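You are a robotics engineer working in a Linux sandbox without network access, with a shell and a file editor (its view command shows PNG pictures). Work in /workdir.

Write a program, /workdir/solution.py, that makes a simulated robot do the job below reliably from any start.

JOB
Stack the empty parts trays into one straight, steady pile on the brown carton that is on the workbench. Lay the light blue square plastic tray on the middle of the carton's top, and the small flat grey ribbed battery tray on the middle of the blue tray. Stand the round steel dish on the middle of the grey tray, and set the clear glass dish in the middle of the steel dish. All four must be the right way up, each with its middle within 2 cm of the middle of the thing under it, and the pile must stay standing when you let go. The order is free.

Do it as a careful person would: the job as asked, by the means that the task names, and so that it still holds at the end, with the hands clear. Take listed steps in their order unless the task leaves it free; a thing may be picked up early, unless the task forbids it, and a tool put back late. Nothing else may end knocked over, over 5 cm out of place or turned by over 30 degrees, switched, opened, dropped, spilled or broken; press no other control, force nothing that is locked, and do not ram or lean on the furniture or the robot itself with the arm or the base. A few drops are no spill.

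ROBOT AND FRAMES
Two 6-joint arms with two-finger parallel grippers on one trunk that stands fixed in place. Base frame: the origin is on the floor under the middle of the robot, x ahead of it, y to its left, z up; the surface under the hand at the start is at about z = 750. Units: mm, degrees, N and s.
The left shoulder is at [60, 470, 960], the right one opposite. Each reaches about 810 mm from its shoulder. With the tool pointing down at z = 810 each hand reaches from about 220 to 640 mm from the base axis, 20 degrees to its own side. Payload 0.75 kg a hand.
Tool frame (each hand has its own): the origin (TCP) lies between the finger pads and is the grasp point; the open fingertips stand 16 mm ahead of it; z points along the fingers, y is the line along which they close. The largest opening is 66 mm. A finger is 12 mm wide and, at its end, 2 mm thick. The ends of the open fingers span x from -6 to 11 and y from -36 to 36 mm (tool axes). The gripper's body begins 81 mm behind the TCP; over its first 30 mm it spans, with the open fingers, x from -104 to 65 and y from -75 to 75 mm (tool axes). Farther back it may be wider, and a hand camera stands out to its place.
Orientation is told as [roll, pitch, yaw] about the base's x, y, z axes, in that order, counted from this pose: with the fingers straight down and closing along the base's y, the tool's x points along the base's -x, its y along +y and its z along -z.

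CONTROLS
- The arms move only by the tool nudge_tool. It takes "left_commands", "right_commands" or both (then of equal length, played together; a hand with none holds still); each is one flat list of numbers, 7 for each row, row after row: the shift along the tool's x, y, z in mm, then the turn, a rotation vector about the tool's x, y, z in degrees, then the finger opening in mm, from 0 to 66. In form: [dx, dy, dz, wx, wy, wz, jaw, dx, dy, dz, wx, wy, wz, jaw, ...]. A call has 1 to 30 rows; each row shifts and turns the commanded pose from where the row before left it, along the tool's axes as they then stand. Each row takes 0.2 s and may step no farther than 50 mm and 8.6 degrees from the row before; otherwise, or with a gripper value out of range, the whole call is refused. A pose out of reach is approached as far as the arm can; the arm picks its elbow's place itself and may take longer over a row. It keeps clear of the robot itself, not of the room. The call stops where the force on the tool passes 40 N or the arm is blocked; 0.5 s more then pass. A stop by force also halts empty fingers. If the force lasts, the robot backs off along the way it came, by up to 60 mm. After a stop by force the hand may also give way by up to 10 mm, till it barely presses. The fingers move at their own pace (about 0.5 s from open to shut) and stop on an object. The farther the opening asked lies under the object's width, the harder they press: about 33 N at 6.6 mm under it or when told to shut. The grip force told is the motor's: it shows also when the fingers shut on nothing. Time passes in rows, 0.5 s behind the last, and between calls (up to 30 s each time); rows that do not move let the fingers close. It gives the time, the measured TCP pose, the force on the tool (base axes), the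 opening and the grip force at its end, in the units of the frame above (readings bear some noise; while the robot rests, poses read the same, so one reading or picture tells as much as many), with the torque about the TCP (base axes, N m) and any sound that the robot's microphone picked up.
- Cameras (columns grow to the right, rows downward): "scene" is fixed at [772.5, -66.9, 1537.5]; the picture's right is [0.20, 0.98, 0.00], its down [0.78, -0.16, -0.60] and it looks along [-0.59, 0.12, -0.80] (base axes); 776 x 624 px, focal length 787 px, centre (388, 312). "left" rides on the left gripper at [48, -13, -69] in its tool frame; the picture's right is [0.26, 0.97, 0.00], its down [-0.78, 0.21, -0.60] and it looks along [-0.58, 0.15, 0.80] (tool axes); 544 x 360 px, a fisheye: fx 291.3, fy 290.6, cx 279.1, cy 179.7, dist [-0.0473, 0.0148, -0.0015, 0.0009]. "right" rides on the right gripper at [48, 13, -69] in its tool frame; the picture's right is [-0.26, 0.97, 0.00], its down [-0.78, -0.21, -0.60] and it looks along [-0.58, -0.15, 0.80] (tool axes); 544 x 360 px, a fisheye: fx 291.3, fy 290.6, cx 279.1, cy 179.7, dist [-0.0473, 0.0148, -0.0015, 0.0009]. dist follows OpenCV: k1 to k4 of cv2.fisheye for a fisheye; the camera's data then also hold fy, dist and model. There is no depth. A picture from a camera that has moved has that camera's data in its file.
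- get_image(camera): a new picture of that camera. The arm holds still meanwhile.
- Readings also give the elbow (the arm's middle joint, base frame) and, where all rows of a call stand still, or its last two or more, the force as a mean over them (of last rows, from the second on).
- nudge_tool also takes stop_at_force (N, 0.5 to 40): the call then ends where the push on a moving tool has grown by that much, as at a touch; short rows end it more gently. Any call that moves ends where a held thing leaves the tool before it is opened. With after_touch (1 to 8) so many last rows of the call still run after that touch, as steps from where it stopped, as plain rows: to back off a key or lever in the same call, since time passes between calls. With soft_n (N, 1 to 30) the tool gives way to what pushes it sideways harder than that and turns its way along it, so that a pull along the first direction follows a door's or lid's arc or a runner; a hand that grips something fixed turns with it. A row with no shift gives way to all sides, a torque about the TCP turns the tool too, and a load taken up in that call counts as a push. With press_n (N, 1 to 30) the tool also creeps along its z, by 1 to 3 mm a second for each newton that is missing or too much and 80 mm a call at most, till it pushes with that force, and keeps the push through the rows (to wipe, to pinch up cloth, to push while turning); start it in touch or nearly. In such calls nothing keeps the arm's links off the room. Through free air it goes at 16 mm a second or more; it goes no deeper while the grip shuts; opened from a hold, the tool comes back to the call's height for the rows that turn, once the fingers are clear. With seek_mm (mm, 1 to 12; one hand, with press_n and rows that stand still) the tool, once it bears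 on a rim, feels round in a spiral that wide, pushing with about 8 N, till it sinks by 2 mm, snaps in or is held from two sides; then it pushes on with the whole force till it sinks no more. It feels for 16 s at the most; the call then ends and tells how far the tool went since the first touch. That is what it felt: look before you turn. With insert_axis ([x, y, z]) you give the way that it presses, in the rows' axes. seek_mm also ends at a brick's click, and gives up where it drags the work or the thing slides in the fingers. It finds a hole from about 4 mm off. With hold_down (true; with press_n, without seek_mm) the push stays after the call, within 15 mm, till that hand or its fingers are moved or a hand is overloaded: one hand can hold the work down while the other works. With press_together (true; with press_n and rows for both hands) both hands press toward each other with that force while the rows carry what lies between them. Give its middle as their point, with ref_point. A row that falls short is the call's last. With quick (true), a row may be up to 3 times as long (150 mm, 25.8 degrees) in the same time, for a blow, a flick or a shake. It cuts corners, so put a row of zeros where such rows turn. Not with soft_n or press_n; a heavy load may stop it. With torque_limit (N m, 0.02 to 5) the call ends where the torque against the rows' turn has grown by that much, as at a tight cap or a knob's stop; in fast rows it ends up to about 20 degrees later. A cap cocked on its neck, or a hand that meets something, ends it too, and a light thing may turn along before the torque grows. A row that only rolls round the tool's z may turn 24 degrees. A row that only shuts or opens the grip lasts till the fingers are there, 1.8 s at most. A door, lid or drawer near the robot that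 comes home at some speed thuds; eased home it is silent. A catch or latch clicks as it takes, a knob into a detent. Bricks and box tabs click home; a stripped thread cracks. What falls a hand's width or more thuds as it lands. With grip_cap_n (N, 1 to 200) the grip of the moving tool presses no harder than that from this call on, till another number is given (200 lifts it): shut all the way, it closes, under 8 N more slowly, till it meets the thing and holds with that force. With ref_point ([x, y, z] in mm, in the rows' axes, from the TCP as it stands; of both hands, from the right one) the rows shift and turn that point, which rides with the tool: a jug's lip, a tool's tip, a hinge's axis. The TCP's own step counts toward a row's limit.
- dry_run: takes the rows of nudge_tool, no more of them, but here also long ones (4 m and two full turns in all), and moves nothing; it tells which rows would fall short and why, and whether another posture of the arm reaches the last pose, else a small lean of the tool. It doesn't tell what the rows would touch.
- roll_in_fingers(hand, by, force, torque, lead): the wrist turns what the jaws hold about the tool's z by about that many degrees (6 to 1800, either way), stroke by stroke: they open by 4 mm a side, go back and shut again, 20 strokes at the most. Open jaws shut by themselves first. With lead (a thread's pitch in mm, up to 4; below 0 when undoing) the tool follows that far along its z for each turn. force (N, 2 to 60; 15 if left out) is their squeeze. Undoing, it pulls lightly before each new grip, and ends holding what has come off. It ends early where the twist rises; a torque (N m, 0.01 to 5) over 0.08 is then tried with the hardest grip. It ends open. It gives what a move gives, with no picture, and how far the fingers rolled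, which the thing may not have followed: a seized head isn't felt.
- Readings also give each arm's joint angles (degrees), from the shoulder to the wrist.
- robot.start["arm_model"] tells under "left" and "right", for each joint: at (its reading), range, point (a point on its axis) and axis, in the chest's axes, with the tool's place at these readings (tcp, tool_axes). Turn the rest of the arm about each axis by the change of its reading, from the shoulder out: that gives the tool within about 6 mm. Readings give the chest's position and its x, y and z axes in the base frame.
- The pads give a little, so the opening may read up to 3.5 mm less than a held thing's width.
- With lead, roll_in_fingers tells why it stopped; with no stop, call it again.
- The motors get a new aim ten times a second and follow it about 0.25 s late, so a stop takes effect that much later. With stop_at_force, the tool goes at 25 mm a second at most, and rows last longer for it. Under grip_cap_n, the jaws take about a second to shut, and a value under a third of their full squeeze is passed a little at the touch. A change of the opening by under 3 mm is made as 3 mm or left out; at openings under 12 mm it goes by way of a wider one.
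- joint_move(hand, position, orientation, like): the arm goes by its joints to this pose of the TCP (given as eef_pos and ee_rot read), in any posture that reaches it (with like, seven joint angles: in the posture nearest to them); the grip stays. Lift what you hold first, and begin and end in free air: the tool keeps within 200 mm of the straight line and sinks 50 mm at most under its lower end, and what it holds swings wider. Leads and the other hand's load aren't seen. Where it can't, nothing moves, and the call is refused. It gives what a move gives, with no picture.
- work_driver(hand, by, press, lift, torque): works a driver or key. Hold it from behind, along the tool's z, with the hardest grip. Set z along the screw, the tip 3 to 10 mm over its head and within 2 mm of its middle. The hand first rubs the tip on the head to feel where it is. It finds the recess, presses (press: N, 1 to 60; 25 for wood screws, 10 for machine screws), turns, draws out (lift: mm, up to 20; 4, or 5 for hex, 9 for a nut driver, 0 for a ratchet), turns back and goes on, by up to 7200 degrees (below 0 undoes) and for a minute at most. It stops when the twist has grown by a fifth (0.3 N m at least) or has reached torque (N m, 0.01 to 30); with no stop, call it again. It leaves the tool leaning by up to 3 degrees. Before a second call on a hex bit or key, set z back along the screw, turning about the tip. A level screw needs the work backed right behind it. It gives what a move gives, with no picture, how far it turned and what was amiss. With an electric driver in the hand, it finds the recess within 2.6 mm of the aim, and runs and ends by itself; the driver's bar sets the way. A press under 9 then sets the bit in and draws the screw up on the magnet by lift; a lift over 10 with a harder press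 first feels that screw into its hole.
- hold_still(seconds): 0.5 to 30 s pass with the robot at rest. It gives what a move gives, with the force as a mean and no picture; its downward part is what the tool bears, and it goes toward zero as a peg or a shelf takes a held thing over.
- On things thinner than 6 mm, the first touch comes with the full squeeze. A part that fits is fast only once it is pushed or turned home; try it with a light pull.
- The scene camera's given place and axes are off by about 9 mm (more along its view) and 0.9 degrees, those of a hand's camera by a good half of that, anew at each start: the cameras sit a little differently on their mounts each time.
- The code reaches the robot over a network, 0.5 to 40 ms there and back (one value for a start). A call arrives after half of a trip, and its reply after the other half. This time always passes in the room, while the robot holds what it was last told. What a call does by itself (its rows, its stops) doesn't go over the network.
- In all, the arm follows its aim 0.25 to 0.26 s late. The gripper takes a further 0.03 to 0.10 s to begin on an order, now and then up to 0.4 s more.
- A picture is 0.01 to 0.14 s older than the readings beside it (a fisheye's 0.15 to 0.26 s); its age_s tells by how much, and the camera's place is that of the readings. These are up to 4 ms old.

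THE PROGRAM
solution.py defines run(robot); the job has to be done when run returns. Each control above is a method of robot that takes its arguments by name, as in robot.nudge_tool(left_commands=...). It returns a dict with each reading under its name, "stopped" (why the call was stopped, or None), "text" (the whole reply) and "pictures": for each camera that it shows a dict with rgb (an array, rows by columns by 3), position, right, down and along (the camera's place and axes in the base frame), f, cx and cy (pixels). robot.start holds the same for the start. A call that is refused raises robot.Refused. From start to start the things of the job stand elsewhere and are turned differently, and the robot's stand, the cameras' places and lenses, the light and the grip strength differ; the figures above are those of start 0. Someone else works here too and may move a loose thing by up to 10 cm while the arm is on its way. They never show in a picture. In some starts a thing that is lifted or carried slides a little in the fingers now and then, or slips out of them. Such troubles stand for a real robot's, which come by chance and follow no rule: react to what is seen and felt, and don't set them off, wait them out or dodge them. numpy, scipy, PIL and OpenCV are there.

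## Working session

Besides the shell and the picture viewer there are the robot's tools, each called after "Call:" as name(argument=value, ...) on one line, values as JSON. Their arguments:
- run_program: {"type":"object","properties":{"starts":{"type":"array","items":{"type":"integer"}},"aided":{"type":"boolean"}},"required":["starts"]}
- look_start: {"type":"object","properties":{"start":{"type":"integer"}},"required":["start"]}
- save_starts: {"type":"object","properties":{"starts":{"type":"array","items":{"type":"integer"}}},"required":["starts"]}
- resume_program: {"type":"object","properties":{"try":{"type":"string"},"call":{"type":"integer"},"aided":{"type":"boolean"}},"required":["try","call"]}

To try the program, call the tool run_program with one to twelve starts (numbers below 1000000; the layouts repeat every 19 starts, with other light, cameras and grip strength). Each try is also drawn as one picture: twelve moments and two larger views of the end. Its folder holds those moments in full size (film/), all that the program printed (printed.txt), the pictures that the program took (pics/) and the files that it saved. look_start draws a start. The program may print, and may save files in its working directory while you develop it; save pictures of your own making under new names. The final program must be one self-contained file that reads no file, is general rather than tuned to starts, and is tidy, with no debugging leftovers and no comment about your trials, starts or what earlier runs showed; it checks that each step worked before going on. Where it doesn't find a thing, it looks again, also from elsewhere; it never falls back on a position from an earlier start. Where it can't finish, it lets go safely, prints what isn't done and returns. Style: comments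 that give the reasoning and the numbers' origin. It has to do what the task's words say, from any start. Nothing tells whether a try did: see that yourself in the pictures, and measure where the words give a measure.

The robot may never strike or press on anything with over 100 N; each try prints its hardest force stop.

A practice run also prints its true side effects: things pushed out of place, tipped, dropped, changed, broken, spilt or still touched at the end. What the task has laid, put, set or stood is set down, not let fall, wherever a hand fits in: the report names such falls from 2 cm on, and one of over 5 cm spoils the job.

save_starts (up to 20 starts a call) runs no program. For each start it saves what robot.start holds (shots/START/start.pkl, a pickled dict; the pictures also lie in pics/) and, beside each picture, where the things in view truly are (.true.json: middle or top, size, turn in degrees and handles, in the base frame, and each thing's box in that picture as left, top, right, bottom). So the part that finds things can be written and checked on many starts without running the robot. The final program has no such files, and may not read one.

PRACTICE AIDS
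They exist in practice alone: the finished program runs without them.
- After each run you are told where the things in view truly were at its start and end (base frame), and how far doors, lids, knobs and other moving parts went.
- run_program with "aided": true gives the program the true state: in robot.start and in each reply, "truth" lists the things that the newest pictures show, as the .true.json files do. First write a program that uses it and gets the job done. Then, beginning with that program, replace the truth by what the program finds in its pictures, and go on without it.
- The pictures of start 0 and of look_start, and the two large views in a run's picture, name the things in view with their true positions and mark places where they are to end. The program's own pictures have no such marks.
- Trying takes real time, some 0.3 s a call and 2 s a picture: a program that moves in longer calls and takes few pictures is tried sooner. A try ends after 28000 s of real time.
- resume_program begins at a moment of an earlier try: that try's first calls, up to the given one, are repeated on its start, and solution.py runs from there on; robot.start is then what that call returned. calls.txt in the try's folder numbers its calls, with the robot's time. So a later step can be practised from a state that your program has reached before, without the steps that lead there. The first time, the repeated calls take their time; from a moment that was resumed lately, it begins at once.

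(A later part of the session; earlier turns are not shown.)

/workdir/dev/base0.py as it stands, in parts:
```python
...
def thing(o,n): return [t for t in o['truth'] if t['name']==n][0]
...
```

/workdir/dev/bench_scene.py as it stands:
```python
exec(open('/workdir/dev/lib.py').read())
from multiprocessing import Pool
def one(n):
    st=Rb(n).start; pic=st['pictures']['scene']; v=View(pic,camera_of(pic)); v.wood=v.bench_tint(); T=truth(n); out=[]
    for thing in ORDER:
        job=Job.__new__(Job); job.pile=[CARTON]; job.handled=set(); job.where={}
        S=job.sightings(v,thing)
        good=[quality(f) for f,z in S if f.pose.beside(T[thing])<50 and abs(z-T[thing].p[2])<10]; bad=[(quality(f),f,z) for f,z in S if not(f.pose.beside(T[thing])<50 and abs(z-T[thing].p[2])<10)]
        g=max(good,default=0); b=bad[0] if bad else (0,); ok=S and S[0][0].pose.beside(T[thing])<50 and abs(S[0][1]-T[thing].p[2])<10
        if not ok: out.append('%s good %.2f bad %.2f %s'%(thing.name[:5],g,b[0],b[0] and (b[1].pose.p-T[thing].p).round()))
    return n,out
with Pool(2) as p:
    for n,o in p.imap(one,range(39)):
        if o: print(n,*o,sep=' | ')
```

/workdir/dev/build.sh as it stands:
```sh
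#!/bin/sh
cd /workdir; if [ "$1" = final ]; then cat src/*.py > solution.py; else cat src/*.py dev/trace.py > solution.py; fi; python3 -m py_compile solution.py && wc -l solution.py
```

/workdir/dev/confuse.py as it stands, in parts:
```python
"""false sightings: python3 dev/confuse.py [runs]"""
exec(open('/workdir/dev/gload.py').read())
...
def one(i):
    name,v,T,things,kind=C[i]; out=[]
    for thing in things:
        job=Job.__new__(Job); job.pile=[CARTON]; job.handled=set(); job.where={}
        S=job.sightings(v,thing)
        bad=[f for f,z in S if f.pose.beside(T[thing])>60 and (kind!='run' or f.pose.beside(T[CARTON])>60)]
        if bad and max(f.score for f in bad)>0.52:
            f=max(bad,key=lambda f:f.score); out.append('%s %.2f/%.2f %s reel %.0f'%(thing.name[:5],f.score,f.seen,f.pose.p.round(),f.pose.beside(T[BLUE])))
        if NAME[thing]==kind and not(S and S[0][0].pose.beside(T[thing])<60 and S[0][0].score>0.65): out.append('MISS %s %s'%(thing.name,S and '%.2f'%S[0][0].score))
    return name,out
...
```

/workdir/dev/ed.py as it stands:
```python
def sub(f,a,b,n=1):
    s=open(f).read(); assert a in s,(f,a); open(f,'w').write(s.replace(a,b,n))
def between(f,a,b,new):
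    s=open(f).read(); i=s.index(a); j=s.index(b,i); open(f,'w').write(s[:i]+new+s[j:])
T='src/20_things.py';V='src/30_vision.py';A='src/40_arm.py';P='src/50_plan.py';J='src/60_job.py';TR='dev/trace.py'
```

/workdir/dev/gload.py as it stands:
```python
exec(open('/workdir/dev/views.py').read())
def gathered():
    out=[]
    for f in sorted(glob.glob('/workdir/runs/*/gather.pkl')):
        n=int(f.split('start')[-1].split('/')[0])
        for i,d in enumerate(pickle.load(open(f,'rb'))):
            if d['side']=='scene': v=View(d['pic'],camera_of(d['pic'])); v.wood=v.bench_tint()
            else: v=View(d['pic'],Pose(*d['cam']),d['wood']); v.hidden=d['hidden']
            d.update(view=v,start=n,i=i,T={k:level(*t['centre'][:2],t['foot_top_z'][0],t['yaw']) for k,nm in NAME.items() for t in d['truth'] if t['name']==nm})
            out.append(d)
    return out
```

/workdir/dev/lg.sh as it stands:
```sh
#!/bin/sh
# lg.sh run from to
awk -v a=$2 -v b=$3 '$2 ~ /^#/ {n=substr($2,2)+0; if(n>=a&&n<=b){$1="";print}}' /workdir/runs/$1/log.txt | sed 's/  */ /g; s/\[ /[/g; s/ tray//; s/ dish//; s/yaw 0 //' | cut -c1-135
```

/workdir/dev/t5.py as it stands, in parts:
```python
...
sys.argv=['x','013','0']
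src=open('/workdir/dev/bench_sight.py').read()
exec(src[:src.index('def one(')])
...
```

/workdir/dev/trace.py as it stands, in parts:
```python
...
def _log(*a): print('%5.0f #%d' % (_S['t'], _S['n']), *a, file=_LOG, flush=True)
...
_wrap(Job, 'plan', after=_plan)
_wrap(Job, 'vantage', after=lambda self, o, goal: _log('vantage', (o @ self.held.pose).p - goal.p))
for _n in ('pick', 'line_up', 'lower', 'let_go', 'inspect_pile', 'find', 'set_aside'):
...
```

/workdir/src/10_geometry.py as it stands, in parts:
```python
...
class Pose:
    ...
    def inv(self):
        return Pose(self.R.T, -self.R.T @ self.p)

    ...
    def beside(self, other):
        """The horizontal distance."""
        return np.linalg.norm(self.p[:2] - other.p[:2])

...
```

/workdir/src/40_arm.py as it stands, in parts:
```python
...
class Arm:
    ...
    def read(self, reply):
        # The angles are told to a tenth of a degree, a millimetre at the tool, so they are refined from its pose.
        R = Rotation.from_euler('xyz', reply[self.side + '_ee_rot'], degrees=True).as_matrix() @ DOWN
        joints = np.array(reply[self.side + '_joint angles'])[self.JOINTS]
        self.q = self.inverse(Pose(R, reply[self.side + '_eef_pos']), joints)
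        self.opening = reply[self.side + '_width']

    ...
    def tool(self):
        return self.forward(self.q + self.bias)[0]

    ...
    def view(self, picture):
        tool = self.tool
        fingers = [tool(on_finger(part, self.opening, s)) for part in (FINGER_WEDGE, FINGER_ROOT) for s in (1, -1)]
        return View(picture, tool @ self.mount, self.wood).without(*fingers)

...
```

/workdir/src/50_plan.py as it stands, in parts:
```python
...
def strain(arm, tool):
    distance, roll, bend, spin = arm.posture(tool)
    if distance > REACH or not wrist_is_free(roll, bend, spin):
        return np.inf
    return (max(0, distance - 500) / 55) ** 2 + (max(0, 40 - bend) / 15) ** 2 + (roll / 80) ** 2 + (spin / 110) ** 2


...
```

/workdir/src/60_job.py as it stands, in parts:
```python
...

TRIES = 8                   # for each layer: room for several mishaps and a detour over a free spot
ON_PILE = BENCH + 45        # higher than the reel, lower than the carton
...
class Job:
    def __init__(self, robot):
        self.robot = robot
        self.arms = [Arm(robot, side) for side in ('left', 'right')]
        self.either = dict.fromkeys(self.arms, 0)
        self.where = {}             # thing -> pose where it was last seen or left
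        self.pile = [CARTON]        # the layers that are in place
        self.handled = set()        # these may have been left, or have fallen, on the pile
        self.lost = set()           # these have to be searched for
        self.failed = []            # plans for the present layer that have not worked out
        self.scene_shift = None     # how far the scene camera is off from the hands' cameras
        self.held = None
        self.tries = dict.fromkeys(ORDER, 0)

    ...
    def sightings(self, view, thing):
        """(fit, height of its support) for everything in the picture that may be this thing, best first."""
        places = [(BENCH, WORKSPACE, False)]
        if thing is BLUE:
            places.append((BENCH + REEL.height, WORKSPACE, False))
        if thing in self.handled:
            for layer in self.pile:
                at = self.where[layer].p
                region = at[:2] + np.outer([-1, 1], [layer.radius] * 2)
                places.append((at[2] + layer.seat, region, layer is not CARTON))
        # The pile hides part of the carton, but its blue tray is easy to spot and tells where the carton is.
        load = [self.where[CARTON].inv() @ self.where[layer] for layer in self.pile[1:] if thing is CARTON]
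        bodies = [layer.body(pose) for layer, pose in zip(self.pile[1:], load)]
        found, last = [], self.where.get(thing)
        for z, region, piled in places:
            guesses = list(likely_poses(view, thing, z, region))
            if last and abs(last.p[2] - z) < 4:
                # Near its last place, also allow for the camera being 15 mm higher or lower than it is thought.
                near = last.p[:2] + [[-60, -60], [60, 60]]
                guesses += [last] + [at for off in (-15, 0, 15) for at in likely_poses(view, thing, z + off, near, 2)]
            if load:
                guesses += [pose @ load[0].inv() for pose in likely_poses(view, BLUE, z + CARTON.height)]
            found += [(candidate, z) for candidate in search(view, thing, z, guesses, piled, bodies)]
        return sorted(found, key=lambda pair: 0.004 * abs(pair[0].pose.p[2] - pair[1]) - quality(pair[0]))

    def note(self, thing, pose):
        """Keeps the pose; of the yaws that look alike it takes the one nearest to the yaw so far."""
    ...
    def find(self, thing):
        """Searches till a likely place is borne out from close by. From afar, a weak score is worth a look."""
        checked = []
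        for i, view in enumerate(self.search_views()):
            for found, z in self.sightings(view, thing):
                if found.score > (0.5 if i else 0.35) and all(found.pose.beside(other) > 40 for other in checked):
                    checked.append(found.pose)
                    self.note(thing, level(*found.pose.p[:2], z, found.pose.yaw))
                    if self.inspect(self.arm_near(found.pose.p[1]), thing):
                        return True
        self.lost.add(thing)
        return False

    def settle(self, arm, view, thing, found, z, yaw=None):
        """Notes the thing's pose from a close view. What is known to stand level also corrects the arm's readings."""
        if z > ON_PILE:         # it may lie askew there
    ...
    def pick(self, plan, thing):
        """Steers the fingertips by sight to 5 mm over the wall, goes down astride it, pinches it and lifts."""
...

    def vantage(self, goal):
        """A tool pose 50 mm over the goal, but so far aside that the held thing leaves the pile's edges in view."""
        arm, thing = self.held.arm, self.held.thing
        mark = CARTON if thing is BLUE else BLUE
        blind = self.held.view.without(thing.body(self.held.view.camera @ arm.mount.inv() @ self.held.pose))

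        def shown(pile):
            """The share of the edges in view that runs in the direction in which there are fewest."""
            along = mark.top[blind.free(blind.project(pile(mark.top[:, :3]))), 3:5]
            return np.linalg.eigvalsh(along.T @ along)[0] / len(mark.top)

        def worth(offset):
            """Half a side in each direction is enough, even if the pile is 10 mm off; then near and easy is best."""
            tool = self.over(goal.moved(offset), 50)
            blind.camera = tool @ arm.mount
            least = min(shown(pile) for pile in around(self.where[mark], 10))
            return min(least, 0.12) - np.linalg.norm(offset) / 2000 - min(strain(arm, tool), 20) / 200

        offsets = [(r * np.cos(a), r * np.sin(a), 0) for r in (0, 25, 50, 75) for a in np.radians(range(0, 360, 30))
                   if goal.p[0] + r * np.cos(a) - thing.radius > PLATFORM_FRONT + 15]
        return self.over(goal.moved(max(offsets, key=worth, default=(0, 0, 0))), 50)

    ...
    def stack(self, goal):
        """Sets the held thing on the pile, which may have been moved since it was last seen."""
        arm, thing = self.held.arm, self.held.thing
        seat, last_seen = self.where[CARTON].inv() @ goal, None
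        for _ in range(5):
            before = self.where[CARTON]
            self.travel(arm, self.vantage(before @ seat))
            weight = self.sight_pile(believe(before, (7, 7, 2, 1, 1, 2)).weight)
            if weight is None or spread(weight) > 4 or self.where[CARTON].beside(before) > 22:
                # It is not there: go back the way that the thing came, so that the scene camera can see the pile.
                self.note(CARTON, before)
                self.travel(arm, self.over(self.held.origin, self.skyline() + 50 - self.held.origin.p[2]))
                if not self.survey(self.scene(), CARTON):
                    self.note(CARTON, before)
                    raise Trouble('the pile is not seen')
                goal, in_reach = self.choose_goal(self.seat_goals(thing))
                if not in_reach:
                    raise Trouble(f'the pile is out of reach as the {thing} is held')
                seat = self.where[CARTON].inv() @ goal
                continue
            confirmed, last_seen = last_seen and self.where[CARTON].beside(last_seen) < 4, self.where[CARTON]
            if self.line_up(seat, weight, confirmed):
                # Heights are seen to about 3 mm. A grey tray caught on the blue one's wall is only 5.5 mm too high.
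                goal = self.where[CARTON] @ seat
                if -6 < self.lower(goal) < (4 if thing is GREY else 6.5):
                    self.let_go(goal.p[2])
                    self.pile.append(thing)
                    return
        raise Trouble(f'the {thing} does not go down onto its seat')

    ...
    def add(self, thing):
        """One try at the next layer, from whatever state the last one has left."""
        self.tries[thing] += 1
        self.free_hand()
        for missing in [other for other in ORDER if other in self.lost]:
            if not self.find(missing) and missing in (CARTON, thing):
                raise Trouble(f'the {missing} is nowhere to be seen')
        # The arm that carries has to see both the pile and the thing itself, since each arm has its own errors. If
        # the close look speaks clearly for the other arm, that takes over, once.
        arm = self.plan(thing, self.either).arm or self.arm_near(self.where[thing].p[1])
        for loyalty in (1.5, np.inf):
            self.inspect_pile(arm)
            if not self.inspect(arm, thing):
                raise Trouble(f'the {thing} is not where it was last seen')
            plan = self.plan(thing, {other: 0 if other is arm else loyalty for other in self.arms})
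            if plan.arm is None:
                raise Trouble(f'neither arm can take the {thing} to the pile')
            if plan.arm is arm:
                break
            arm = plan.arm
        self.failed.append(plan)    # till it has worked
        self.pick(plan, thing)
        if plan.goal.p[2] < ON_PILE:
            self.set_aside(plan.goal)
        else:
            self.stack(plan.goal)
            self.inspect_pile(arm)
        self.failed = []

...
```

```bash
cd /workdir; python3 - <<'E'
exec(open('dev/ed.py').read())
sub(J,"""        self.scene_shift = None ""","""        self.in_vain = []           # places at which the hand has reached for the present layer without getting it
        self.scene_shift = None """)
sub(J,"""        return sorted(found, key=lambda pair: 0.004""","""        # What the hand has twice reached for in vain may be something else that only looks like the thing.
        found = [pair for pair in found if thing in self.pile
                 or sum(pair[0].pose.beside(place) < 40 for place in self.in_vain) < 2]
        return sorted(found, key=lambda pair: 0.004""")
sub(J,"""        self.lost.add(thing)
        return False

    def settle""","""        self.lost.add(thing)
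        self.in_vain = []           # since it is nowhere else, those places deserve another try
        return False

    def settle""")
sub(J,"""        self.failed.append(plan)    # till it has worked
        self.pick(plan, thing)
""","""        self.failed.append(plan)    # till it has worked
        self.in_vain.append(self.where[thing])
        self.pick(plan, thing)
        self.in_vain = []
""")
sub(J,"TRIES = 8                   # for each layer: room for several mishaps and a detour over a free spot","TRIES = 10                  # for each layer: room for several mishaps, a search, and a detour over a free spot")
for f in ('dev/confuse.py','dev/bench_scene.py','dev/bench_sight.py'):
    sub(f,"job.handled=set();","job.handled=set(); job.in_vain=[];")
E
sh dev/build.sh
```

```text
1465 solution.py
```

Call:
run_program(starts=[107,118,207,228], aided=true)

```text
start 107: the program ran to its end; ended at 252 s after 172 calls; force stops 0; side effects: none; picture: runs/025_start107/film.png
truly, at the start (base frame, mm): board holder middle [400.0, 270.0, 797.0], turned 180.0 degrees; sensor board carton middle [332.0, 79.0, 775.0], turned -89.0 degrees; battery tray middle [283.0, -163.0, 754.0], turned 180.0 degrees; steel parts dish middle [333.0, -339.0, 763.0], turned -108.0 degrees; glass dish middle [286.0, 246.0, 766.0], turned -4.0 degrees; wire reel middle [400.0, 270.0, 770.0], turned 180.0 degrees; solder wire dispenser middle [486.0, -128.0, 758.0], turned 2.0 degrees; cross screwdriver middle [590.0, 185.0, 765.0], turned -175.0 degrees; sensor board middle [570.0, -130.0, 756.0], turned -96.0 degrees; controller board middle [570.0, 0.0, 758.0], turned -83.0 degrees; antistatic brush middle [672.0, 110.0, 756.0], turned -172.0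 degrees; fume extractor switch middle [703.0, -163.0, 883.0], turned to -12.0 degrees (shut -12.0, open 12.0); magnifying glass middle [570.0, 500.0, 759.0], turned -160.0 degrees; soldering iron cord middle [571.0, -338.0, 757.0]; soldering iron middle [677.0, -240.0, 794.0], turned -90.0 degrees
truly, at the end (base frame, mm): board holder middle [333.0, 80.0, 807.0], turned -179.0 degrees; sensor board carton middle [332.0, 79.0, 775.0], turned -89.0 degrees; battery tray middle [333.0, 80.0, 813.0], turned 91.0 degrees; steel parts dish middle [333.0, 80.0, 830.0], turned -2.0 degrees; glass dish middle [333.0, 80.0, 848.0], turned -44.0 degrees; wire reel middle [400.0, 270.0, 770.0], turned 180.0 degrees; cartridge fuse middle [495.0, -500.0, 753.0], turned -11.0 degrees; cartridge fuse middle [495.0, -550.0, 753.0], turned -11.0 degrees; magnifying glass middle [570.0, 500.0, 759.0], turned -160.0 degrees; soldering iron cord middle [571.0, -338.0, 757.0]; rechargeable battery middle [600.0, -440.0, 757.0], turned 180.0 degrees; usb stick middle [538.0, -591.0, 754.0], turned -110.0 degrees; solder wire dispenser middle [486.0, -128.0, 758.0], turned 2.0 degrees; leather desk pad middle [374.0, -738.0, 751.0], turned -179.0 degrees; rechargeable battery middle [600.0, -600.0, 757.0], turned 180.0 degrees; rechargeable battery middle [580.0, -630.0, 757.0], turned 180.0 degrees
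truly, parts that move: fume extractor switch turns from -12 (shut) to 12 (open) degrees: -12 at the start, -12 to -12 on the way, -12 at the end; temperature knob turns from 0 (shut) to 240 (open) degrees: 0 at the start, 0 to 0 on the way, 0 at the end; extractor rotor turns from 0 (shut) to 360 (open) degrees: 0 at the start, 0 to 0 on the way, 0 at the end; soldering station switch turns from -12 (shut) to 12 (open) degrees: -12 at the start, -12 to -12 on the way, -12 at the end
Trouble: the blue tray does not go down onto its seat.

start 118: the program ran to its end; ended at 238 s after 168 calls; force stops 0; side effects: none; picture: runs/025_start118/film.png
truly, at the start (base frame, mm): board holder middle [400.0, 370.0, 797.0], turned 180.0 degrees; sensor board carton middle [370.0, 130.0, 775.0], turned -102.0 degrees; battery tray middle [269.0, -7.0, 754.0], turned 180.0 degrees; steel parts dish middle [251.0, -191.0, 763.0], turned -163.0 degrees; glass dish middle [306.0, 264.0, 766.0], turned -14.0 degrees; wire reel middle [400.0, 370.0, 770.0], turned 180.0 degrees; solder wire dispenser middle [486.0, -28.0, 758.0], turned 2.0 degrees; cross screwdriver middle [590.0, 285.0, 765.0], turned -175.0 degrees; magnifying glass middle [570.0, 600.0, 759.0], turned -160.0 degrees; sensor board middle [570.0, -30.0, 756.0], turned -96.0 degrees; controller board middle [570.0, 100.0, 758.0], turned -83.0 degrees; antistatic brush middle [672.0, 210.0, 756.0], turned -172.0 degrees; fume extractor switch middle [703.0, -63.0, 883.0], turned to -12.0 degrees (shut -12.0, open 12.0); soldering iron cord middle [571.0, -238.0, 757.0]
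truly, at the end (base frame, mm): board holder middle [372.0, 130.0, 807.0], turned 78.0 degrees; sensor board carton middle [370.0, 130.0, 775.0], turned -102.0 degrees; battery tray middle [373.0, 133.0, 813.0], turned 168.0 degrees; steel parts dish middle [374.0, 129.0, 830.0], turned 1.0 degrees; glass dish middle [374.0, 129.0, 848.0], turned -31.0 degrees; wire reel middle [400.0, 370.0, 770.0], turned 180.0 degrees; red test probe middle [281.0, -780.0, 756.0], turned -87.0 degrees; black test probe middle [310.0, -767.0, 756.0], turned -85.0 degrees; leather desk pad middle [374.0, -638.0, 751.0], turned -179.0 degrees; blue hook-up wire middle [363.0, -784.0, 777.0]; red hook-up wire middle [367.0, -787.0, 780.0]; black hook-up wire middle [369.0, -787.0, 777.0]; orange hook-up wire middle [375.0, -789.0, 774.0]; debug adapter middle [416.0, -713.0, 766.0], turned -180.0 degrees; teal hook-up wire middle [378.0, -790.0, 771.0]; ribbon cable middle [414.0, -737.0, 766.0], turned to -0.0 degrees (shut 0.0, open 80.0)
truly, parts that move: fume extractor switch turns from -12 (shut) to 12 (open) degrees: -12 at the start, -12 to -12 on the way, -12 at the end; temperature knob turns from 0 (shut) to 240 (open) degrees: 0 at the start, 0 to 0 on the way, 0 at the end; extractor rotor turns from 0 (shut) to 360 (open) degrees: 0 at the start, 0 to 0 on the way, 0 at the end; soldering station switch turns from -12 (shut) to 12 (open) degrees: -12 at the start, -12 to -12 on the way, -12 at the end; ribbon cable turns from 0 (shut) to 80 (open) degrees: -0 at the start, -0 to -0 on the way, -0 at the end; ribbon cable turns from 0 (shut) to 80 (open) degrees: -0 at the start, -0 to -0 on the way, -0 at the end; ribbon cable turns from 0 (shut) to 80 (open) degrees: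 0 at the start, 0 to 0 on the way, 0 at the end; needle post seven turns from 0 (shut) to 25 (open) degrees: 0 at the start, 0 to 0 on the way, 0 at the end

start 207: the program ran to its end; ended at 192 s after 130 calls; force stops 0; side effects: none; picture: runs/025_start207/film.png
truly, at the start (base frame, mm): board holder middle [450.0, 270.0, 797.0], turned 180.0 degrees; sensor board carton middle [486.0, 39.0, 775.0], turned 89.0 degrees; battery tray middle [399.0, -99.0, 754.0], turned 180.0 degrees; steel parts dish middle [328.0, -250.0, 763.0], turned 170.0 degrees; glass dish middle [371.0, 163.0, 766.0], turned -160.0 degrees; solder wire dispenser middle [536.0, -128.0, 758.0], turned 2.0 degrees; wire reel middle [450.0, 270.0, 770.0], turned 180.0 degrees; sensor board middle [620.0, -130.0, 756.0], turned -96.0 degrees; controller board middle [620.0, 0.0, 758.0], turned -83.0 degrees; fume extractor switch middle [753.0, -163.0, 883.0], turned to -12.0 degrees (shut -12.0, open 12.0); soldering iron cord middle [621.0, -338.0, 757.0]; cross screwdriver middle [640.0, 185.0, 765.0], turned -175.0 degrees; soldering iron middle [727.0, -240.0, 794.0], turned -90.0 degrees
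truly, at the end (base frame, mm): board holder middle [488.0, 40.0, 807.0], turned 134.0 degrees; sensor board carton middle [486.0, 39.0, 775.0], turned 89.0 degrees; battery tray middle [488.0, 40.0, 813.0], turned -136.0 degrees; steel parts dish middle [488.0, 41.0, 830.0], turned -102.0 degrees; glass dish middle [488.0, 41.0, 848.0], turned 157.0 degrees; cartridge fuse middle [545.0, -500.0, 753.0], turned -11.0 degrees; cartridge fuse middle [545.0, -550.0, 753.0], turned -11.0 degrees; soldering iron cord middle [621.0, -338.0, 757.0]; usb stick middle [588.0, -591.0, 754.0], turned -110.0 degrees; solder wire dispenser middle [536.0, -128.0, 758.0], turned 2.0 degrees; rechargeable battery middle [650.0, -440.0, 757.0], turned 180.0 degrees; leather desk pad middle [424.0, -738.0, 751.0], turned -179.0 degrees
truly, parts that move: fume extractor switch turns from -12 (shut) to 12 (open) degrees: -12 at the start, -12 to -12 on the way, -12 at the end; extractor rotor turns from 0 (shut) to 360 (open) degrees: 0 at the start, 0 to 0 on the way, 0 at the end

start 228: the program ran to its end; ended at 199 s after 132 calls; force stops 0; side effects: none; picture: runs/025_start228/film.png
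truly, at the start (base frame, mm): board holder middle [400.0, 270.0, 797.0], turned 180.0 degrees; sensor board carton middle [420.0, 50.0, 775.0], turned 180.0 degrees; battery tray middle [298.0, -72.0, 754.0], turned 180.0 degrees; steel parts dish middle [381.0, -229.0, 763.0], turned 95.0 degrees; glass dish middle [296.0, 124.0, 766.0], turned 165.0 degrees; wire reel middle [400.0, 270.0, 770.0], turned 180.0 degrees; cross screwdriver middle [590.0, 185.0, 765.0], turned -175.0 degrees; controller board middle [570.0, 0.0, 758.0], turned -83.0 degrees; solder wire dispenser middle [486.0, -128.0, 758.0], turned 2.0 degrees; antistatic brush middle [672.0, 110.0, 756.0], turned -172.0 degrees; magnifying glass middle [570.0, 500.0, 759.0], turned -160.0 degrees; sensor board middle [570.0, -130.0, 756.0], turned -96.0 degrees
truly, at the end (base frame, mm): board holder middle [421.0, 51.0, 807.0], turned 180.0 degrees; sensor board carton middle [420.0, 50.0, 775.0], turned 180.0 degrees; battery tray middle [424.0, 56.0, 813.0], turned 89.0 degrees; steel parts dish middle [421.0, 57.0, 830.0], turned 169.0 degrees; glass dish middle [421.0, 57.0, 848.0], turned 66.0 degrees; wire reel middle [400.0, 270.0, 770.0], turned 180.0 degrees; leather desk pad middle [374.0, -738.0, 751.0], turned -179.0 degrees; magnifying glass middle [570.0, 500.0, 759.0], turned -160.0 degrees; black test probe middle [310.0, -867.0, 756.0], turned -85.0 degrees; red test probe middle [281.0, -880.0, 756.0], turned -87.0 degrees; debug adapter middle [416.0, -813.0, 766.0], turned -180.0 degrees; blue hook-up wire middle [363.0, -884.0, 777.0]; red hook-up wire middle [367.0, -887.0, 780.0]; black hook-up wire middle [369.0, -887.0, 777.0]; ribbon cable middle [414.0, -837.0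, 766.0], turned to -0.0 degrees (shut 0.0, open 80.0); orange hook-up wire middle [375.0, -889.0, 774.0]
truly, parts that move: fume extractor switch turns from -12 (shut) to 12 (open) degrees: -12 at the start, -12 to -12 on the way, -12 at the end; extractor rotor turns from 0 (shut) to 360 (open) degrees: 0 at the start, 0 to 0 on the way, 0 at the end; ribbon cable turns from 0 (shut) to 80 (open) degrees: -0 at the start, -0 to -0 on the way, -0 at the end; ribbon cable turns from 0 (shut) to 80 (open) degrees: -0 at the start, -0 to -0 on the way, -0 at the end; ribbon cable turns from 0 (shut) to 80 (open) degrees: -0.1 at the start, -0.1 to -0.1 on the way, -0.1 at the end
```

```bash
cd /workdir; sh dev/lg.sh 025_start107 12 32; echo; python3 dev/sum.py 025 | cut -c1-170; grep -n "vantage" runs/025_start107/log.txt | head
```

```text
 #12 track blue 0.81 0.78 s0 [-0.7 -0.4 1.6 0.6 -0.3 0.1] err [5.5 0.7 1.6] tilt 0.6/0 sp0.3
 #14 track blue 0.73 0.76 s0 [0.2 -0.1 0.5 0.6 -0.2 0.3] err [6.5 -0. 0.5] yaw 1 tilt 0.6/0 sp0.4
 #15 move touch [-0.7 -0.4 2.1 -0.1 0.2 0.2]
 #16 jaw 0 2.9 33.2 bias [-1. -0.2 -0.1 2.6 -1.5 0.9]
 #17 move [-1.8 -0.2 -3.1 0. 0.6 -0.1]
 #18 hold blue 0.87 0.52 s0 [0.5 0.1 1.1 1. -0.1 0.1] err [6.6 -1.1 1. ] yaw -0 tilt 1.2/1 sp0.4
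 #18 hold+ blue 0.88 0.52 s0 [0.5 0. 1.3 1. -0.2 0.1] err [6.6 -1.2 1.2] yaw -0 tilt 1.1/1 sp0.6
 #18 vantage [37.5 65. 50. ]
 #19 move [-1.8 0.1 -1.8 -0.2 0.3 0.4]
 #21 hold blue 0.85 0.52 s0 [0.5 0.1 0.9 0.8 0.1 0.2] err [7. -1.3 1.2] yaw -0 tilt 0.3/1 sp0.4
 #21 hold+ blue 0.85 0.52 s0 [0.5 0. 1.1 0.6 0. 0.2] err [7. -1.4 1.3] tilt 0.3/1 sp0.6
 #21 track carton 0.46 0.29 s0 [-0.3 -3.7 0.4 -0. -0. 0.1] err [7. -1.8 0.4] yaw 1 tilt 0.0/0 sp1.4
 #23 sight carton 0.88 1.00 z750 err [6.7 1.5 -7.8] yaw 1 tilt 0.3/0 | 0.54 1.00 z750 err [12.7 -4.3 0.7] yaw 1 tilt 1.1/0
 #23 vantage [37.5 65. 50. ]
 #25 hold blue 0.85 0.52 s0 [0.5 0. 0.6 0.4 0. 0.2] err [6.6 -1. 1.1] tilt 0.3/1 sp0.4
 #25 hold+ blue 0.86 0.52 s0 [0.5 -0. 0.7 0.3 -0. 0.2] err [6.6 -1.1 1.2] tilt 0.4/1 sp0.6
 #25 track carton 0.45 0.29 s0 [0.6 -3.3 0.4 -0. -0. -0. ] err [7.2 -1.7 0.4] yaw 1 tilt 0.0/0 sp1.4
 #27 sight carton 0.88 1.00 z750 err [6.7 1.5 -7.8] yaw 1 tilt 0.3/0 | 0.54 1.00 z750 err [-9.8 -1.8 -3.8] yaw 1 tilt 0.2/0
 #27 vantage [37.5 65. 50. ]
 #29 hold blue 0.86 0.52 s0 [0.5 -0. 0.3 0.2 0. 0.2] err [6.6 -1.3 0.2] yaw -0 tilt 0.4/1 sp0.4
 #29 hold+ blue 0.86 0.52 s0 [0.5 -0.1 0.5 0.1 0.1 0.2] err [6.6 -1.3 0.3] tilt 0.5/1 sp0.6
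 #29 track carton 0.47 0.30 s1 [5.1 -3.5 0.8 -0.1 -0.1 0.2] err [11.7 -1.9 0.8] yaw 1 tilt 0.2/0 sp1.5
 #31 sight carton 0.88 1.00 z750 err [6.7 1.5 -7.9] yaw 1 tilt 0.3/0 | 0.54 1.00 z750 err [-9.8 -1.8 -3.9] yaw 1 tilt 0.2/0
 #31 vantage [37.5 65. 50. ]

== 025_start107 252 #172 cpu 58
    #39 PRINT Trouble: the blue tray does not go down onto its seat.
    #39 set_aside
   #41 blue left 3.8 lean 5 | looks 5 rel [-4.3  0.6] tilt 0.1/1 | tracbl 0.73 holdbl 0.85 tracca 0.45 sighca 0.88
   #70 blue left 3.9 lean 5 | looks 3 rel [ 0.1 -0.7] tilt 0.5/1 | tracbl 0.67 holdbl 0.76 tracca 0.69
   #100 grey right 3.2 lean 22 | looks 3 rel [-0.7  0.9] tilt 0.5/0 | tracgr 0.76 holdgr 0.71 tracbl 0.79
   #128 steel right 0.8 lean 5 | looks 3 rel [1.4 0.8] tilt 0.4/1 | tracst 0.85 holdst 0.82 tracbl 0.81
   #163 glass left 0.3 lean 5 | looks 3 rel [0.4 0. ] tilt 0.2/2 | tracgl 0.76 holdgl 0.77 tracbl 0.85 tracst 0.65
   END blue 1 z800.0 t0 grey 0 z809.0 t0 steel 0 z817.5 t0 glass 0 z832.0 t1
== 025_start118 238 #168 cpu 49
   #44 blue left 3.1 lean 5 | looks 3 rel [0.  0.1] tilt 0.5/0 | tracbl 0.72 holdbl 0.80 tracca 0.68
    #77 slid from 0.57 hold* grey tray 0.64 0.69 s1 [ 0.6 0.1 1.7 -0.3 -5.6 0.4] err [18.1 0.1 0.1] yaw 1 tilt 5.8/3 sp0.4
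   #80 grey left 1.2 lean 5 | looks 4 rel [1.8 0.2] tilt 0.5/9 | tracgr 0.69 holdgr 0.56 tracbl 0.78
   #122 steel right 2.9 lean 14 | looks 3 rel [1.6 0.6] tilt 0.2/1 | tracst 0.82 holdst 0.80 tracbl 0.74
   #159 glass left 0.4 lean 5 | looks 3 rel [0.7 0.2] tilt 0.1/2 | tracgl 0.78 holdgl 0.83 tracbl 0.82 tracst 0.47
   END blue 2 z800.0 t0 grey 3 z809.0 t0 steel 4 z817.5 t0 glass 0 z832.0 t1
== 025_start207 192 #130 cpu 38
   #27 blue left 6.1 lean 22 | looks 3 rel [-0.1 -0.1] tilt 0.3/0 | tracbl 0.70 holdbl 0.80 tracca 0.66
   #60 grey right 3.1 lean 29 | looks 3 rel [0.8 0.5] tilt 0.6/0 | tracgr 0.72 holdgr 0.67 tracbl 0.78
   #89 steel right 2.4 lean 14 | looks 3 rel [2.2 1.1] tilt 0.5/1 | tracst 0.84 holdst 0.77 tracbl 0.79
   #120 glass left 1.7 lean 14 | looks 3 rel [2.1 0.4] tilt 0.3/1 | tracgl 0.77 holdgl 0.81 tracbl 0.84 tracst 0.57
    #123 slid from 0.76 hold* glass dish 0.83 0.40 s0 [ 0.5 0.2 0.1 -0.8 -2. 0.3] err [-0.1 -2.2 0.3] yaw 0 tilt 3.1/2 sp2.3
   END blue 2 z800.0 t0 grey 0 z809.0 t0 steel 1 z817.5 t0 glass 0 z832.0 t1
== 025_start228 199 #132 cpu 38
   #23 blue left 5.8 lean 5 | looks 3 rel [ 0.2 -0.4] tilt 0.3/1 | tracbl 0.74 holdbl 0.68 tracca 0.60
    #49 slid from 0.65 hold+ grey tray 0.73 0.70 s1 [ 0.3 0.5 -2.5 0.9 -1.9 -0.3] err [-2.5 -1.5 -1.4] yaw -0 tilt 2.6/0 sp0.6
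   #59 grey left 4.8 lean 14 | looks 3 rel [ 0.3 -2.4] tilt 0.3/2 | tracgr 0.67 holdgr 0.65 tracbl 0.69
   #90 steel right 1.2 lean 5 | looks 3 rel [1.7 0.7] tilt 0.3/2 | tracst 0.83 holdst 0.74 tracbl 0.73
   #123 glass left 0.7 lean 5 | looks 3 rel [ 1.9 -0.3] tilt 0.1/2 | tracgl 0.76 holdgl 0.72 tracbl 0.88 tracst 0.57
   END blue 1 z800.0 t0 grey 6 z809.0 t0 steel 3 z817.5 t0 glass 0 z832.0 t1
21:   32 #18 vantage [37.5 65.  50. ]
27:   37 #23 vantage [37.5 65.  50. ]
32:   43 #27 vantage [37.5 65.  50. ]
37:   49 #31 vantage [37.5 65.  50. ]
42:   55 #35 vantage [37.5 65.  50. ]
70:   93 #61 vantage [ 0.  0. 50.]
105:  140 #93 vantage [-50.   0.  50.]
143:  179 #121 vantage [ 21.7 -12.5  50. ]
185:  225 #152 vantage [ 0.  0. 50.]
```

View /workdir/runs/025_start228/film.png

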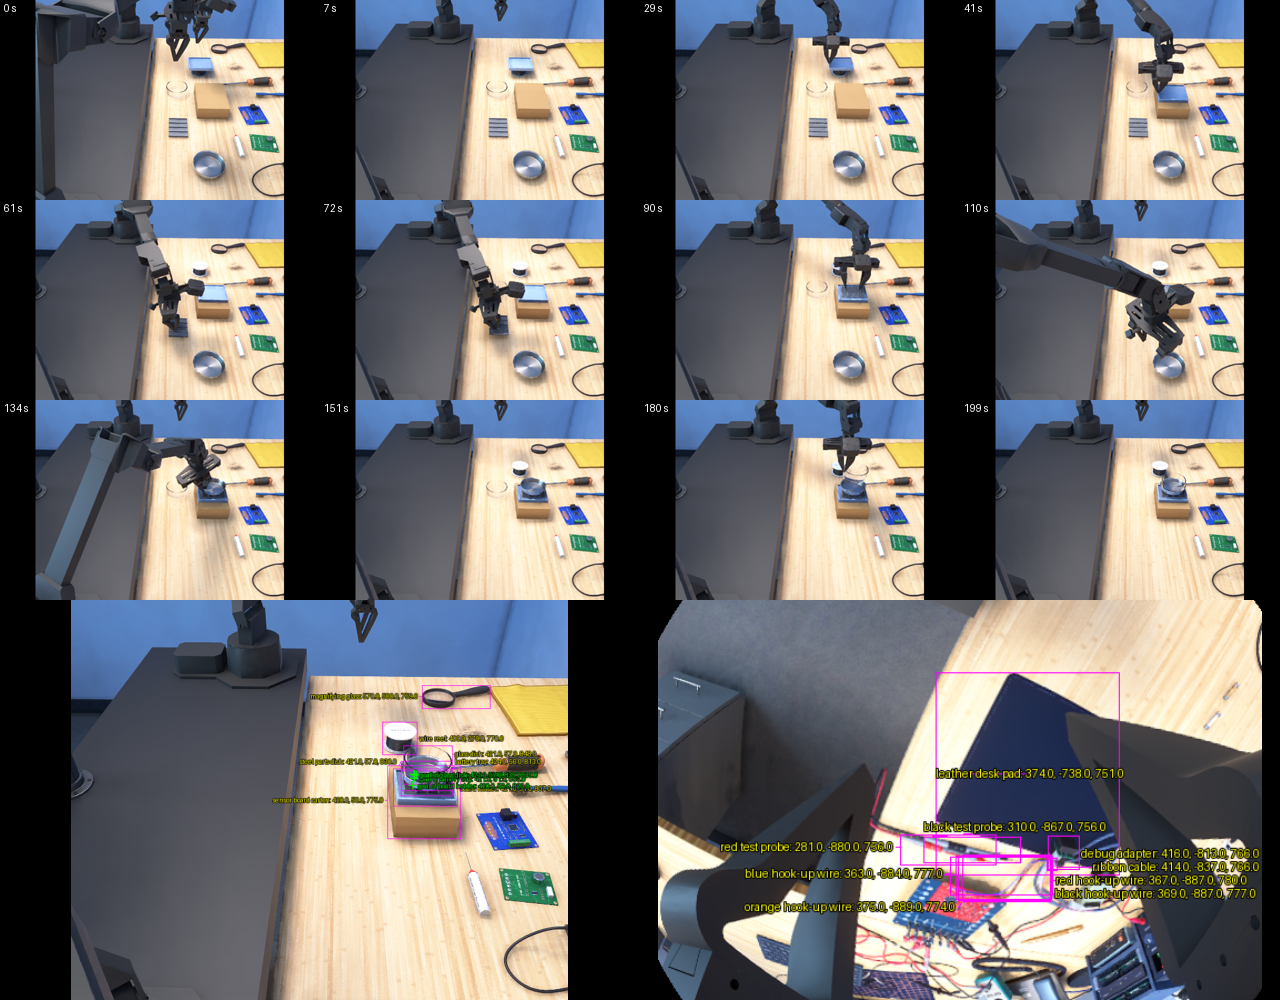

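```bash
cd /workdir; python3 - <<'E'
exec(open('dev/ed.py').read())
sub(J,'''    def vantage(self, goal):
        """A tool pose 50 mm over the goal, but so far aside that the held thing leaves the pile's edges in view."""
''','''    def vantage(self, goal, poor):
        """A tool pose 50 mm over the goal, but so far aside that the held thing leaves the pile's edges in view.

        It keeps away from the poor poses, from which the pile did not show: there the hand's shadow may lie on it.
        """
''')
sub(J,"""            return min(least, 0.12) - np.linalg.norm(offset) / 2000 - min(strain(arm, tool), 20) / 200
""","""            return (min(least, 0.12) - np.linalg.norm(offset) / 2000 - min(strain(arm, tool), 20) / 200
                    - 0.05 * sum(tool.beside(other) < 45 for other in poor))
""")
sub(J,"""        seat, last_seen = self.where[CARTON].inv() @ goal, None
""","""        seat, last_seen, poor = self.where[CARTON].inv() @ goal, None, []
""")
sub(J,"self.vantage(before @ seat))","self.vantage(before @ seat, poor))")
sub(J,"""can see the pile.
                self.note(CARTON, before)
""","""can see the pile.
                poor.append(arm.tool)
                self.note(CARTON, before)
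""")
sub(TR,"lambda self, o, goal: _log('vantage'","lambda self, o, goal, poor: _log('vantage'")
E
sh dev/lg.sh 025_start118 62 86; cat dev/show.py | head -20; python3 dev/show.py 3 1 025_start118:70,73,77,79,82
```

```text
 #65 track grey 0.69 0.79 s0 [0. -0.4 1.4 0.1 0.2 0.1] err [19. -0.8 1.4] tilt 0.2/0 sp0.5
 #66 move touch [1.6 0.2 2.8 -0.5 0. -0.1]
 #67 jaw 30 41.8 32.7 bias [-1.5 -0.8 0.2 3.8 -3.1 0.8]
 #68 move [0.4 2.9 -7.2 0.8 0.1 0.2]
 #69 hold grey 0.65 0.68 s1 [-0.3 0.1 1.1 0.3 -0.1 -0.1] err [18.7 -1.5 1. ] tilt 0.7/1 sp0.4
 #69 hold+ grey 0.63 0.67 s0 [0.3 -0.2 0.1 -0.9 -1.5 -0.4] err [19.2 -1.7 -0. ] yaw -0 tilt 1.4/1 sp0.5
 #69 vantage [0. 25. 50.]
 #70 move [-0.9 1.8 -5.1 0.7 0.1 -0.3]
 #72 hold grey 0.56 0.68 s0 [-0.2 0.2 0.9 0.3 -0.3 -0.1] err [15.4 -0.1 0.9] tilt 0.7/1 sp0.4
 #72 hold* grey 0.62 0.69 s1 [1.7 0.3 -2.3 -0.1 -3.7 -0.1] err [17.1 0. -2.3] tilt 4.0/1 sp0.5
 #72 track blue 0.80 0.51 s0 [1.1 -0.5 1.2 -0.1 -0.1 0. ] err [15.1 0.1 1.2] tilt 0.2/0 sp0.4
 #72 line_up
 #73 move [1.2 -0.6 2.3 -0.3 -0.3 -0.7]
 #74 hold grey 0.63 0.69 s0 [0.5 0. -0.4 0. 0.2 -0. ] err [17.9 0.2 -2. ] tilt 0.4/3 sp0.4
 #74 hold+ grey 0.63 0.69 s0 [0.5 0. -0.4 -0. 0.2 -0.1] err [17.9 0.2 -2. ] tilt 0.4/3 sp0.5
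 #74 track blue 0.79 0.40 s1 [0.2 -0.1 1.1 0.3 0. 0.2] err [15.4 -0.1 1.1] tilt 0.3/0 sp0.5
 #77 hold grey 0.57 0.69 s0 [0.4 -0. 0.2 0.3 -0.9 -0. ] err [18.3 0. -1.4] yaw 1 tilt 1.2/3 sp0.4
 #77 hold* grey 0.64 0.69 s1 [0.6 0.1 1.7 -0.3 -5.6 0.4] err [18.1 0.1 0.1] yaw 1 tilt 5.8/3 sp0.4
 #77 track blue 0.78 0.45 s3 [0.1 0.7 2. 0.3 -0.1 0. ] err [15.5 0.6 2. ] tilt 0.3/0 sp0.4
 #80 hold grey 0.59 0.70 s0 [-0.1 -0. 0.3 -0. -0.7 0. ] err [17. 0.2 -0. ] tilt 0.5/9 sp0.3
 #80 hold* grey 0.62 0.70 s1 [0.1 0. 1.8 -0.7 -5.5 0.2] err [16.8 0.3 1.5] yaw 1 tilt 5.3/9 sp0.4
 #80 track blue 0.80 0.42 s1 [-0.3 -0.6 1.2 0. 0. 0. ] err [15.2 0. 1.2] tilt 0.1/0 sp0.5
 #80 lower
 #81 move touch [0.4 -0.5 3. -0. -0.3 0.1]
 #82 hold grey 0.54 0.70 s2 [0.3 -0.1 0.6 -0.6 -1.8 -0.1] err [17. 0.5 -1.2] tilt 1.5/1 sp0.4
 #82 hold* grey 0.60 0.70 s0 [0.4 -0.1 0.2 -0.8 -3.1 -0.1] err [17. 0.5 -1.5] tilt 2.8/1 sp0.4
 #83 jaw 30 41.9 32.7 bias [-1.5 -0.8 0.2 3.8 -3.1 0.8]
 #84 hold grey 0.54 0.69 s3 [0.4 -0.1 0.9 -0.8 -2.2 -0.1] err [17.3 0.5 -1.1] tilt 2.0/1 sp0.4
 #84 hold* grey 0.60 0.70 s0 [0.4 -0.1 0.5 -1.1 -3.8 -0.1] err [17.3 0.6 -1.5] tilt 3.6/1 sp0.4
 #84 let_go
 #86 jaw 47.9 47.9 0.1 bias [-1.5 -0.8 0.2 3.8 -3.1 0.8]
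"""show.py cols scale run:call,call ... ; first call at or after each number"""
exec(open('/workdir/dev/views.py').read())
cols,scale=int(sys.argv[1]),float(sys.argv[2]); ims=[]
for arg in sys.argv[3:]:
    run,calls=arg.split(':'); V=load_views(run)
    for n in map(int,calls.split(',')):
        n=min(d['n'] for d in V if d['n']>=n); D=[d for d in V if d['n']==n]; best={}
        for d in D:
            if d['kind']=='track': best.setdefault(d['thing'],d['fit'])
            elif d['truth']:
                z=d['truth']['foot_top_z'][0]; F=list(search(d['view'],d['thing'],z,list(likely_poses(d['view'],d['thing'],z))))
                if F: best.setdefault(d['thing'],max(F,key=quality).pose)
        im=draw(D[0],list(best.items()),scale); ims.append(cv2.resize(im,None,fx=360*scale/im.shape[0],fy=360*scale/im.shape[0],interpolation=cv2.INTER_AREA) if D[0]['side']=='scene' else im)
sheet(ims,cols)
```

View /tmp/m.png

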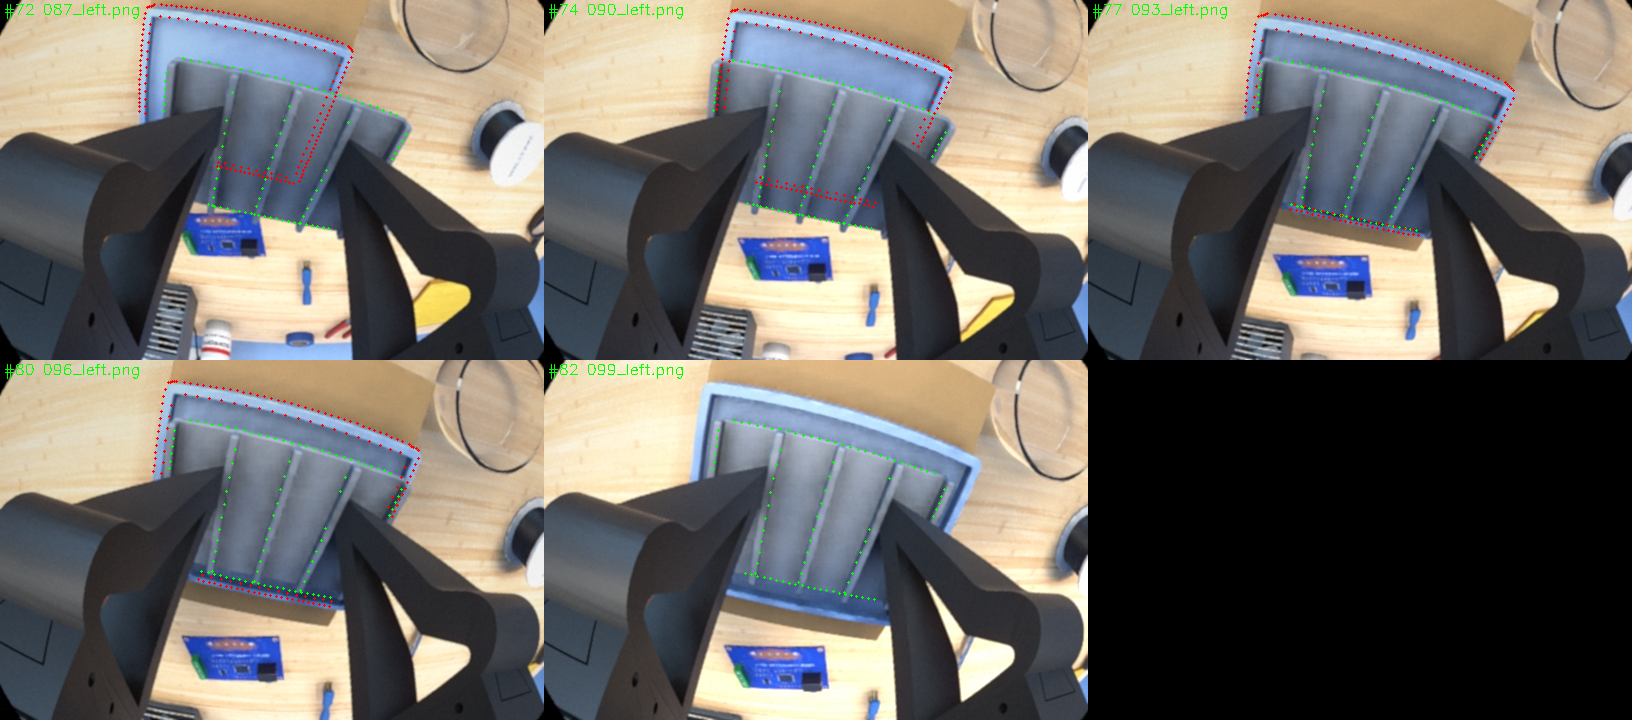

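```bash
cd /workdir; sh dev/build.sh final; diff old/solution_v6.py solution.py; awk 'length>120' solution.py | wc -l; python3 -m pyflakes solution.py 2>/dev/null
```

```text
1377 solution.py
460,464c460,468
<     if thing is GLASS:
<         # A magnifying glass is as round and as clear, but its rim is broad and black.
<         rim = view.tints_at(pose(np.vstack([circle(r, thing.height)[:, :3] for r in range(36, 47, 2)])))
<         if len(rim) and rim[:, 0].mean() < light - 0.45:
<             return False
---
>     if thing.round:
>         # A magnifying glass is as round as the dishes, but shows the wood within a broad black rim. That rim is
>         # darker than the wood around by 0.75 or more; the steel's wall by 0.6 at most, and then the steel is bluer.
>         rim, outside = (view.tints_at(pose(np.vstack([circle(r, thing.height)[:, :3] for r in radii])))
>                         for radii in ((38, 40, 42, 44), (54, 57, 60)))
>         if len(rim) and len(outside):
>             rim, outside = np.median(rim, axis=0), np.median(outside, axis=0)
>             if rim[0] < outside[0] - 0.6 and blue < outside[1] + 0.35:
>                 return False
805c809
< TRIES = 8                   # for each layer: room for several mishaps and a detour over a free spot
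---
> TRIES = 10                  # for each layer: room for several mishaps, a search, and a detour over a free spot
829a834
>         self.in_vain = []           # places at which the hand has reached for the present layer without getting it
855c860,863
<         """To its own side, out of the way of the other arm and of the scene camera."""
---
>         """To its own side, out of the way of the other arm and of the scene camera.
> 
>         A camera that stands beside the bench looks right across that place, so on its side the arm swings outward.
>         """
856a865,867
>         x, y, _ = self.robot.start['pictures']['scene']['position']
>         if arm.shoulder[0] < x < 700 and y * arm.sign > 450:
>             pose = Pose(turn([0, 0, 50 * arm.sign]) @ DOWN, [190, 640 * arm.sign, 980])
898a910,912
>         # What the hand has twice reached for in vain may be something else that only looks like the thing.
>         found = [pair for pair in found if thing in self.pile
>                  or sum(pair[0].pose.beside(place) < 40 for place in self.in_vain) < 2]
941a956
>         self.in_vain = []           # since it is nowhere else, those places deserve another try
1179,1180c1194,1198
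<     def vantage(self, goal):
<         """A tool pose 50 mm over the goal, but so far aside that the held thing leaves the pile's edges in view."""
---
>     def vantage(self, goal, poor):
>         """A tool pose 50 mm over the goal, but so far aside that the held thing leaves the pile's edges in view.
> 
>         It keeps away from the poor poses, from which the pile did not show: there the hand's shadow may lie on it.
>         """
1195c1213,1214
<             return min(least, 0.12) - np.linalg.norm(offset) / 2000 - min(strain(arm, tool), 20) / 200
---
>             return (min(least, 0.12) - np.linalg.norm(offset) / 2000 - min(strain(arm, tool), 20) / 200
>                     - 0.05 * sum(tool.beside(other) < 45 for other in poor))
1250c1269
<         seat, last_seen = self.where[CARTON].inv() @ goal, None
---
>         seat, last_seen, poor = self.where[CARTON].inv() @ goal, None, []
1253c1272
<             self.travel(arm, self.vantage(before @ seat))
---
>             self.travel(arm, self.vantage(before @ seat, poor))
1256a1276
>                 poor.append(arm.tool)
1323a1344
>         self.in_vain.append(self.where[thing])
1324a1346
>         self.in_vain = []
0
```

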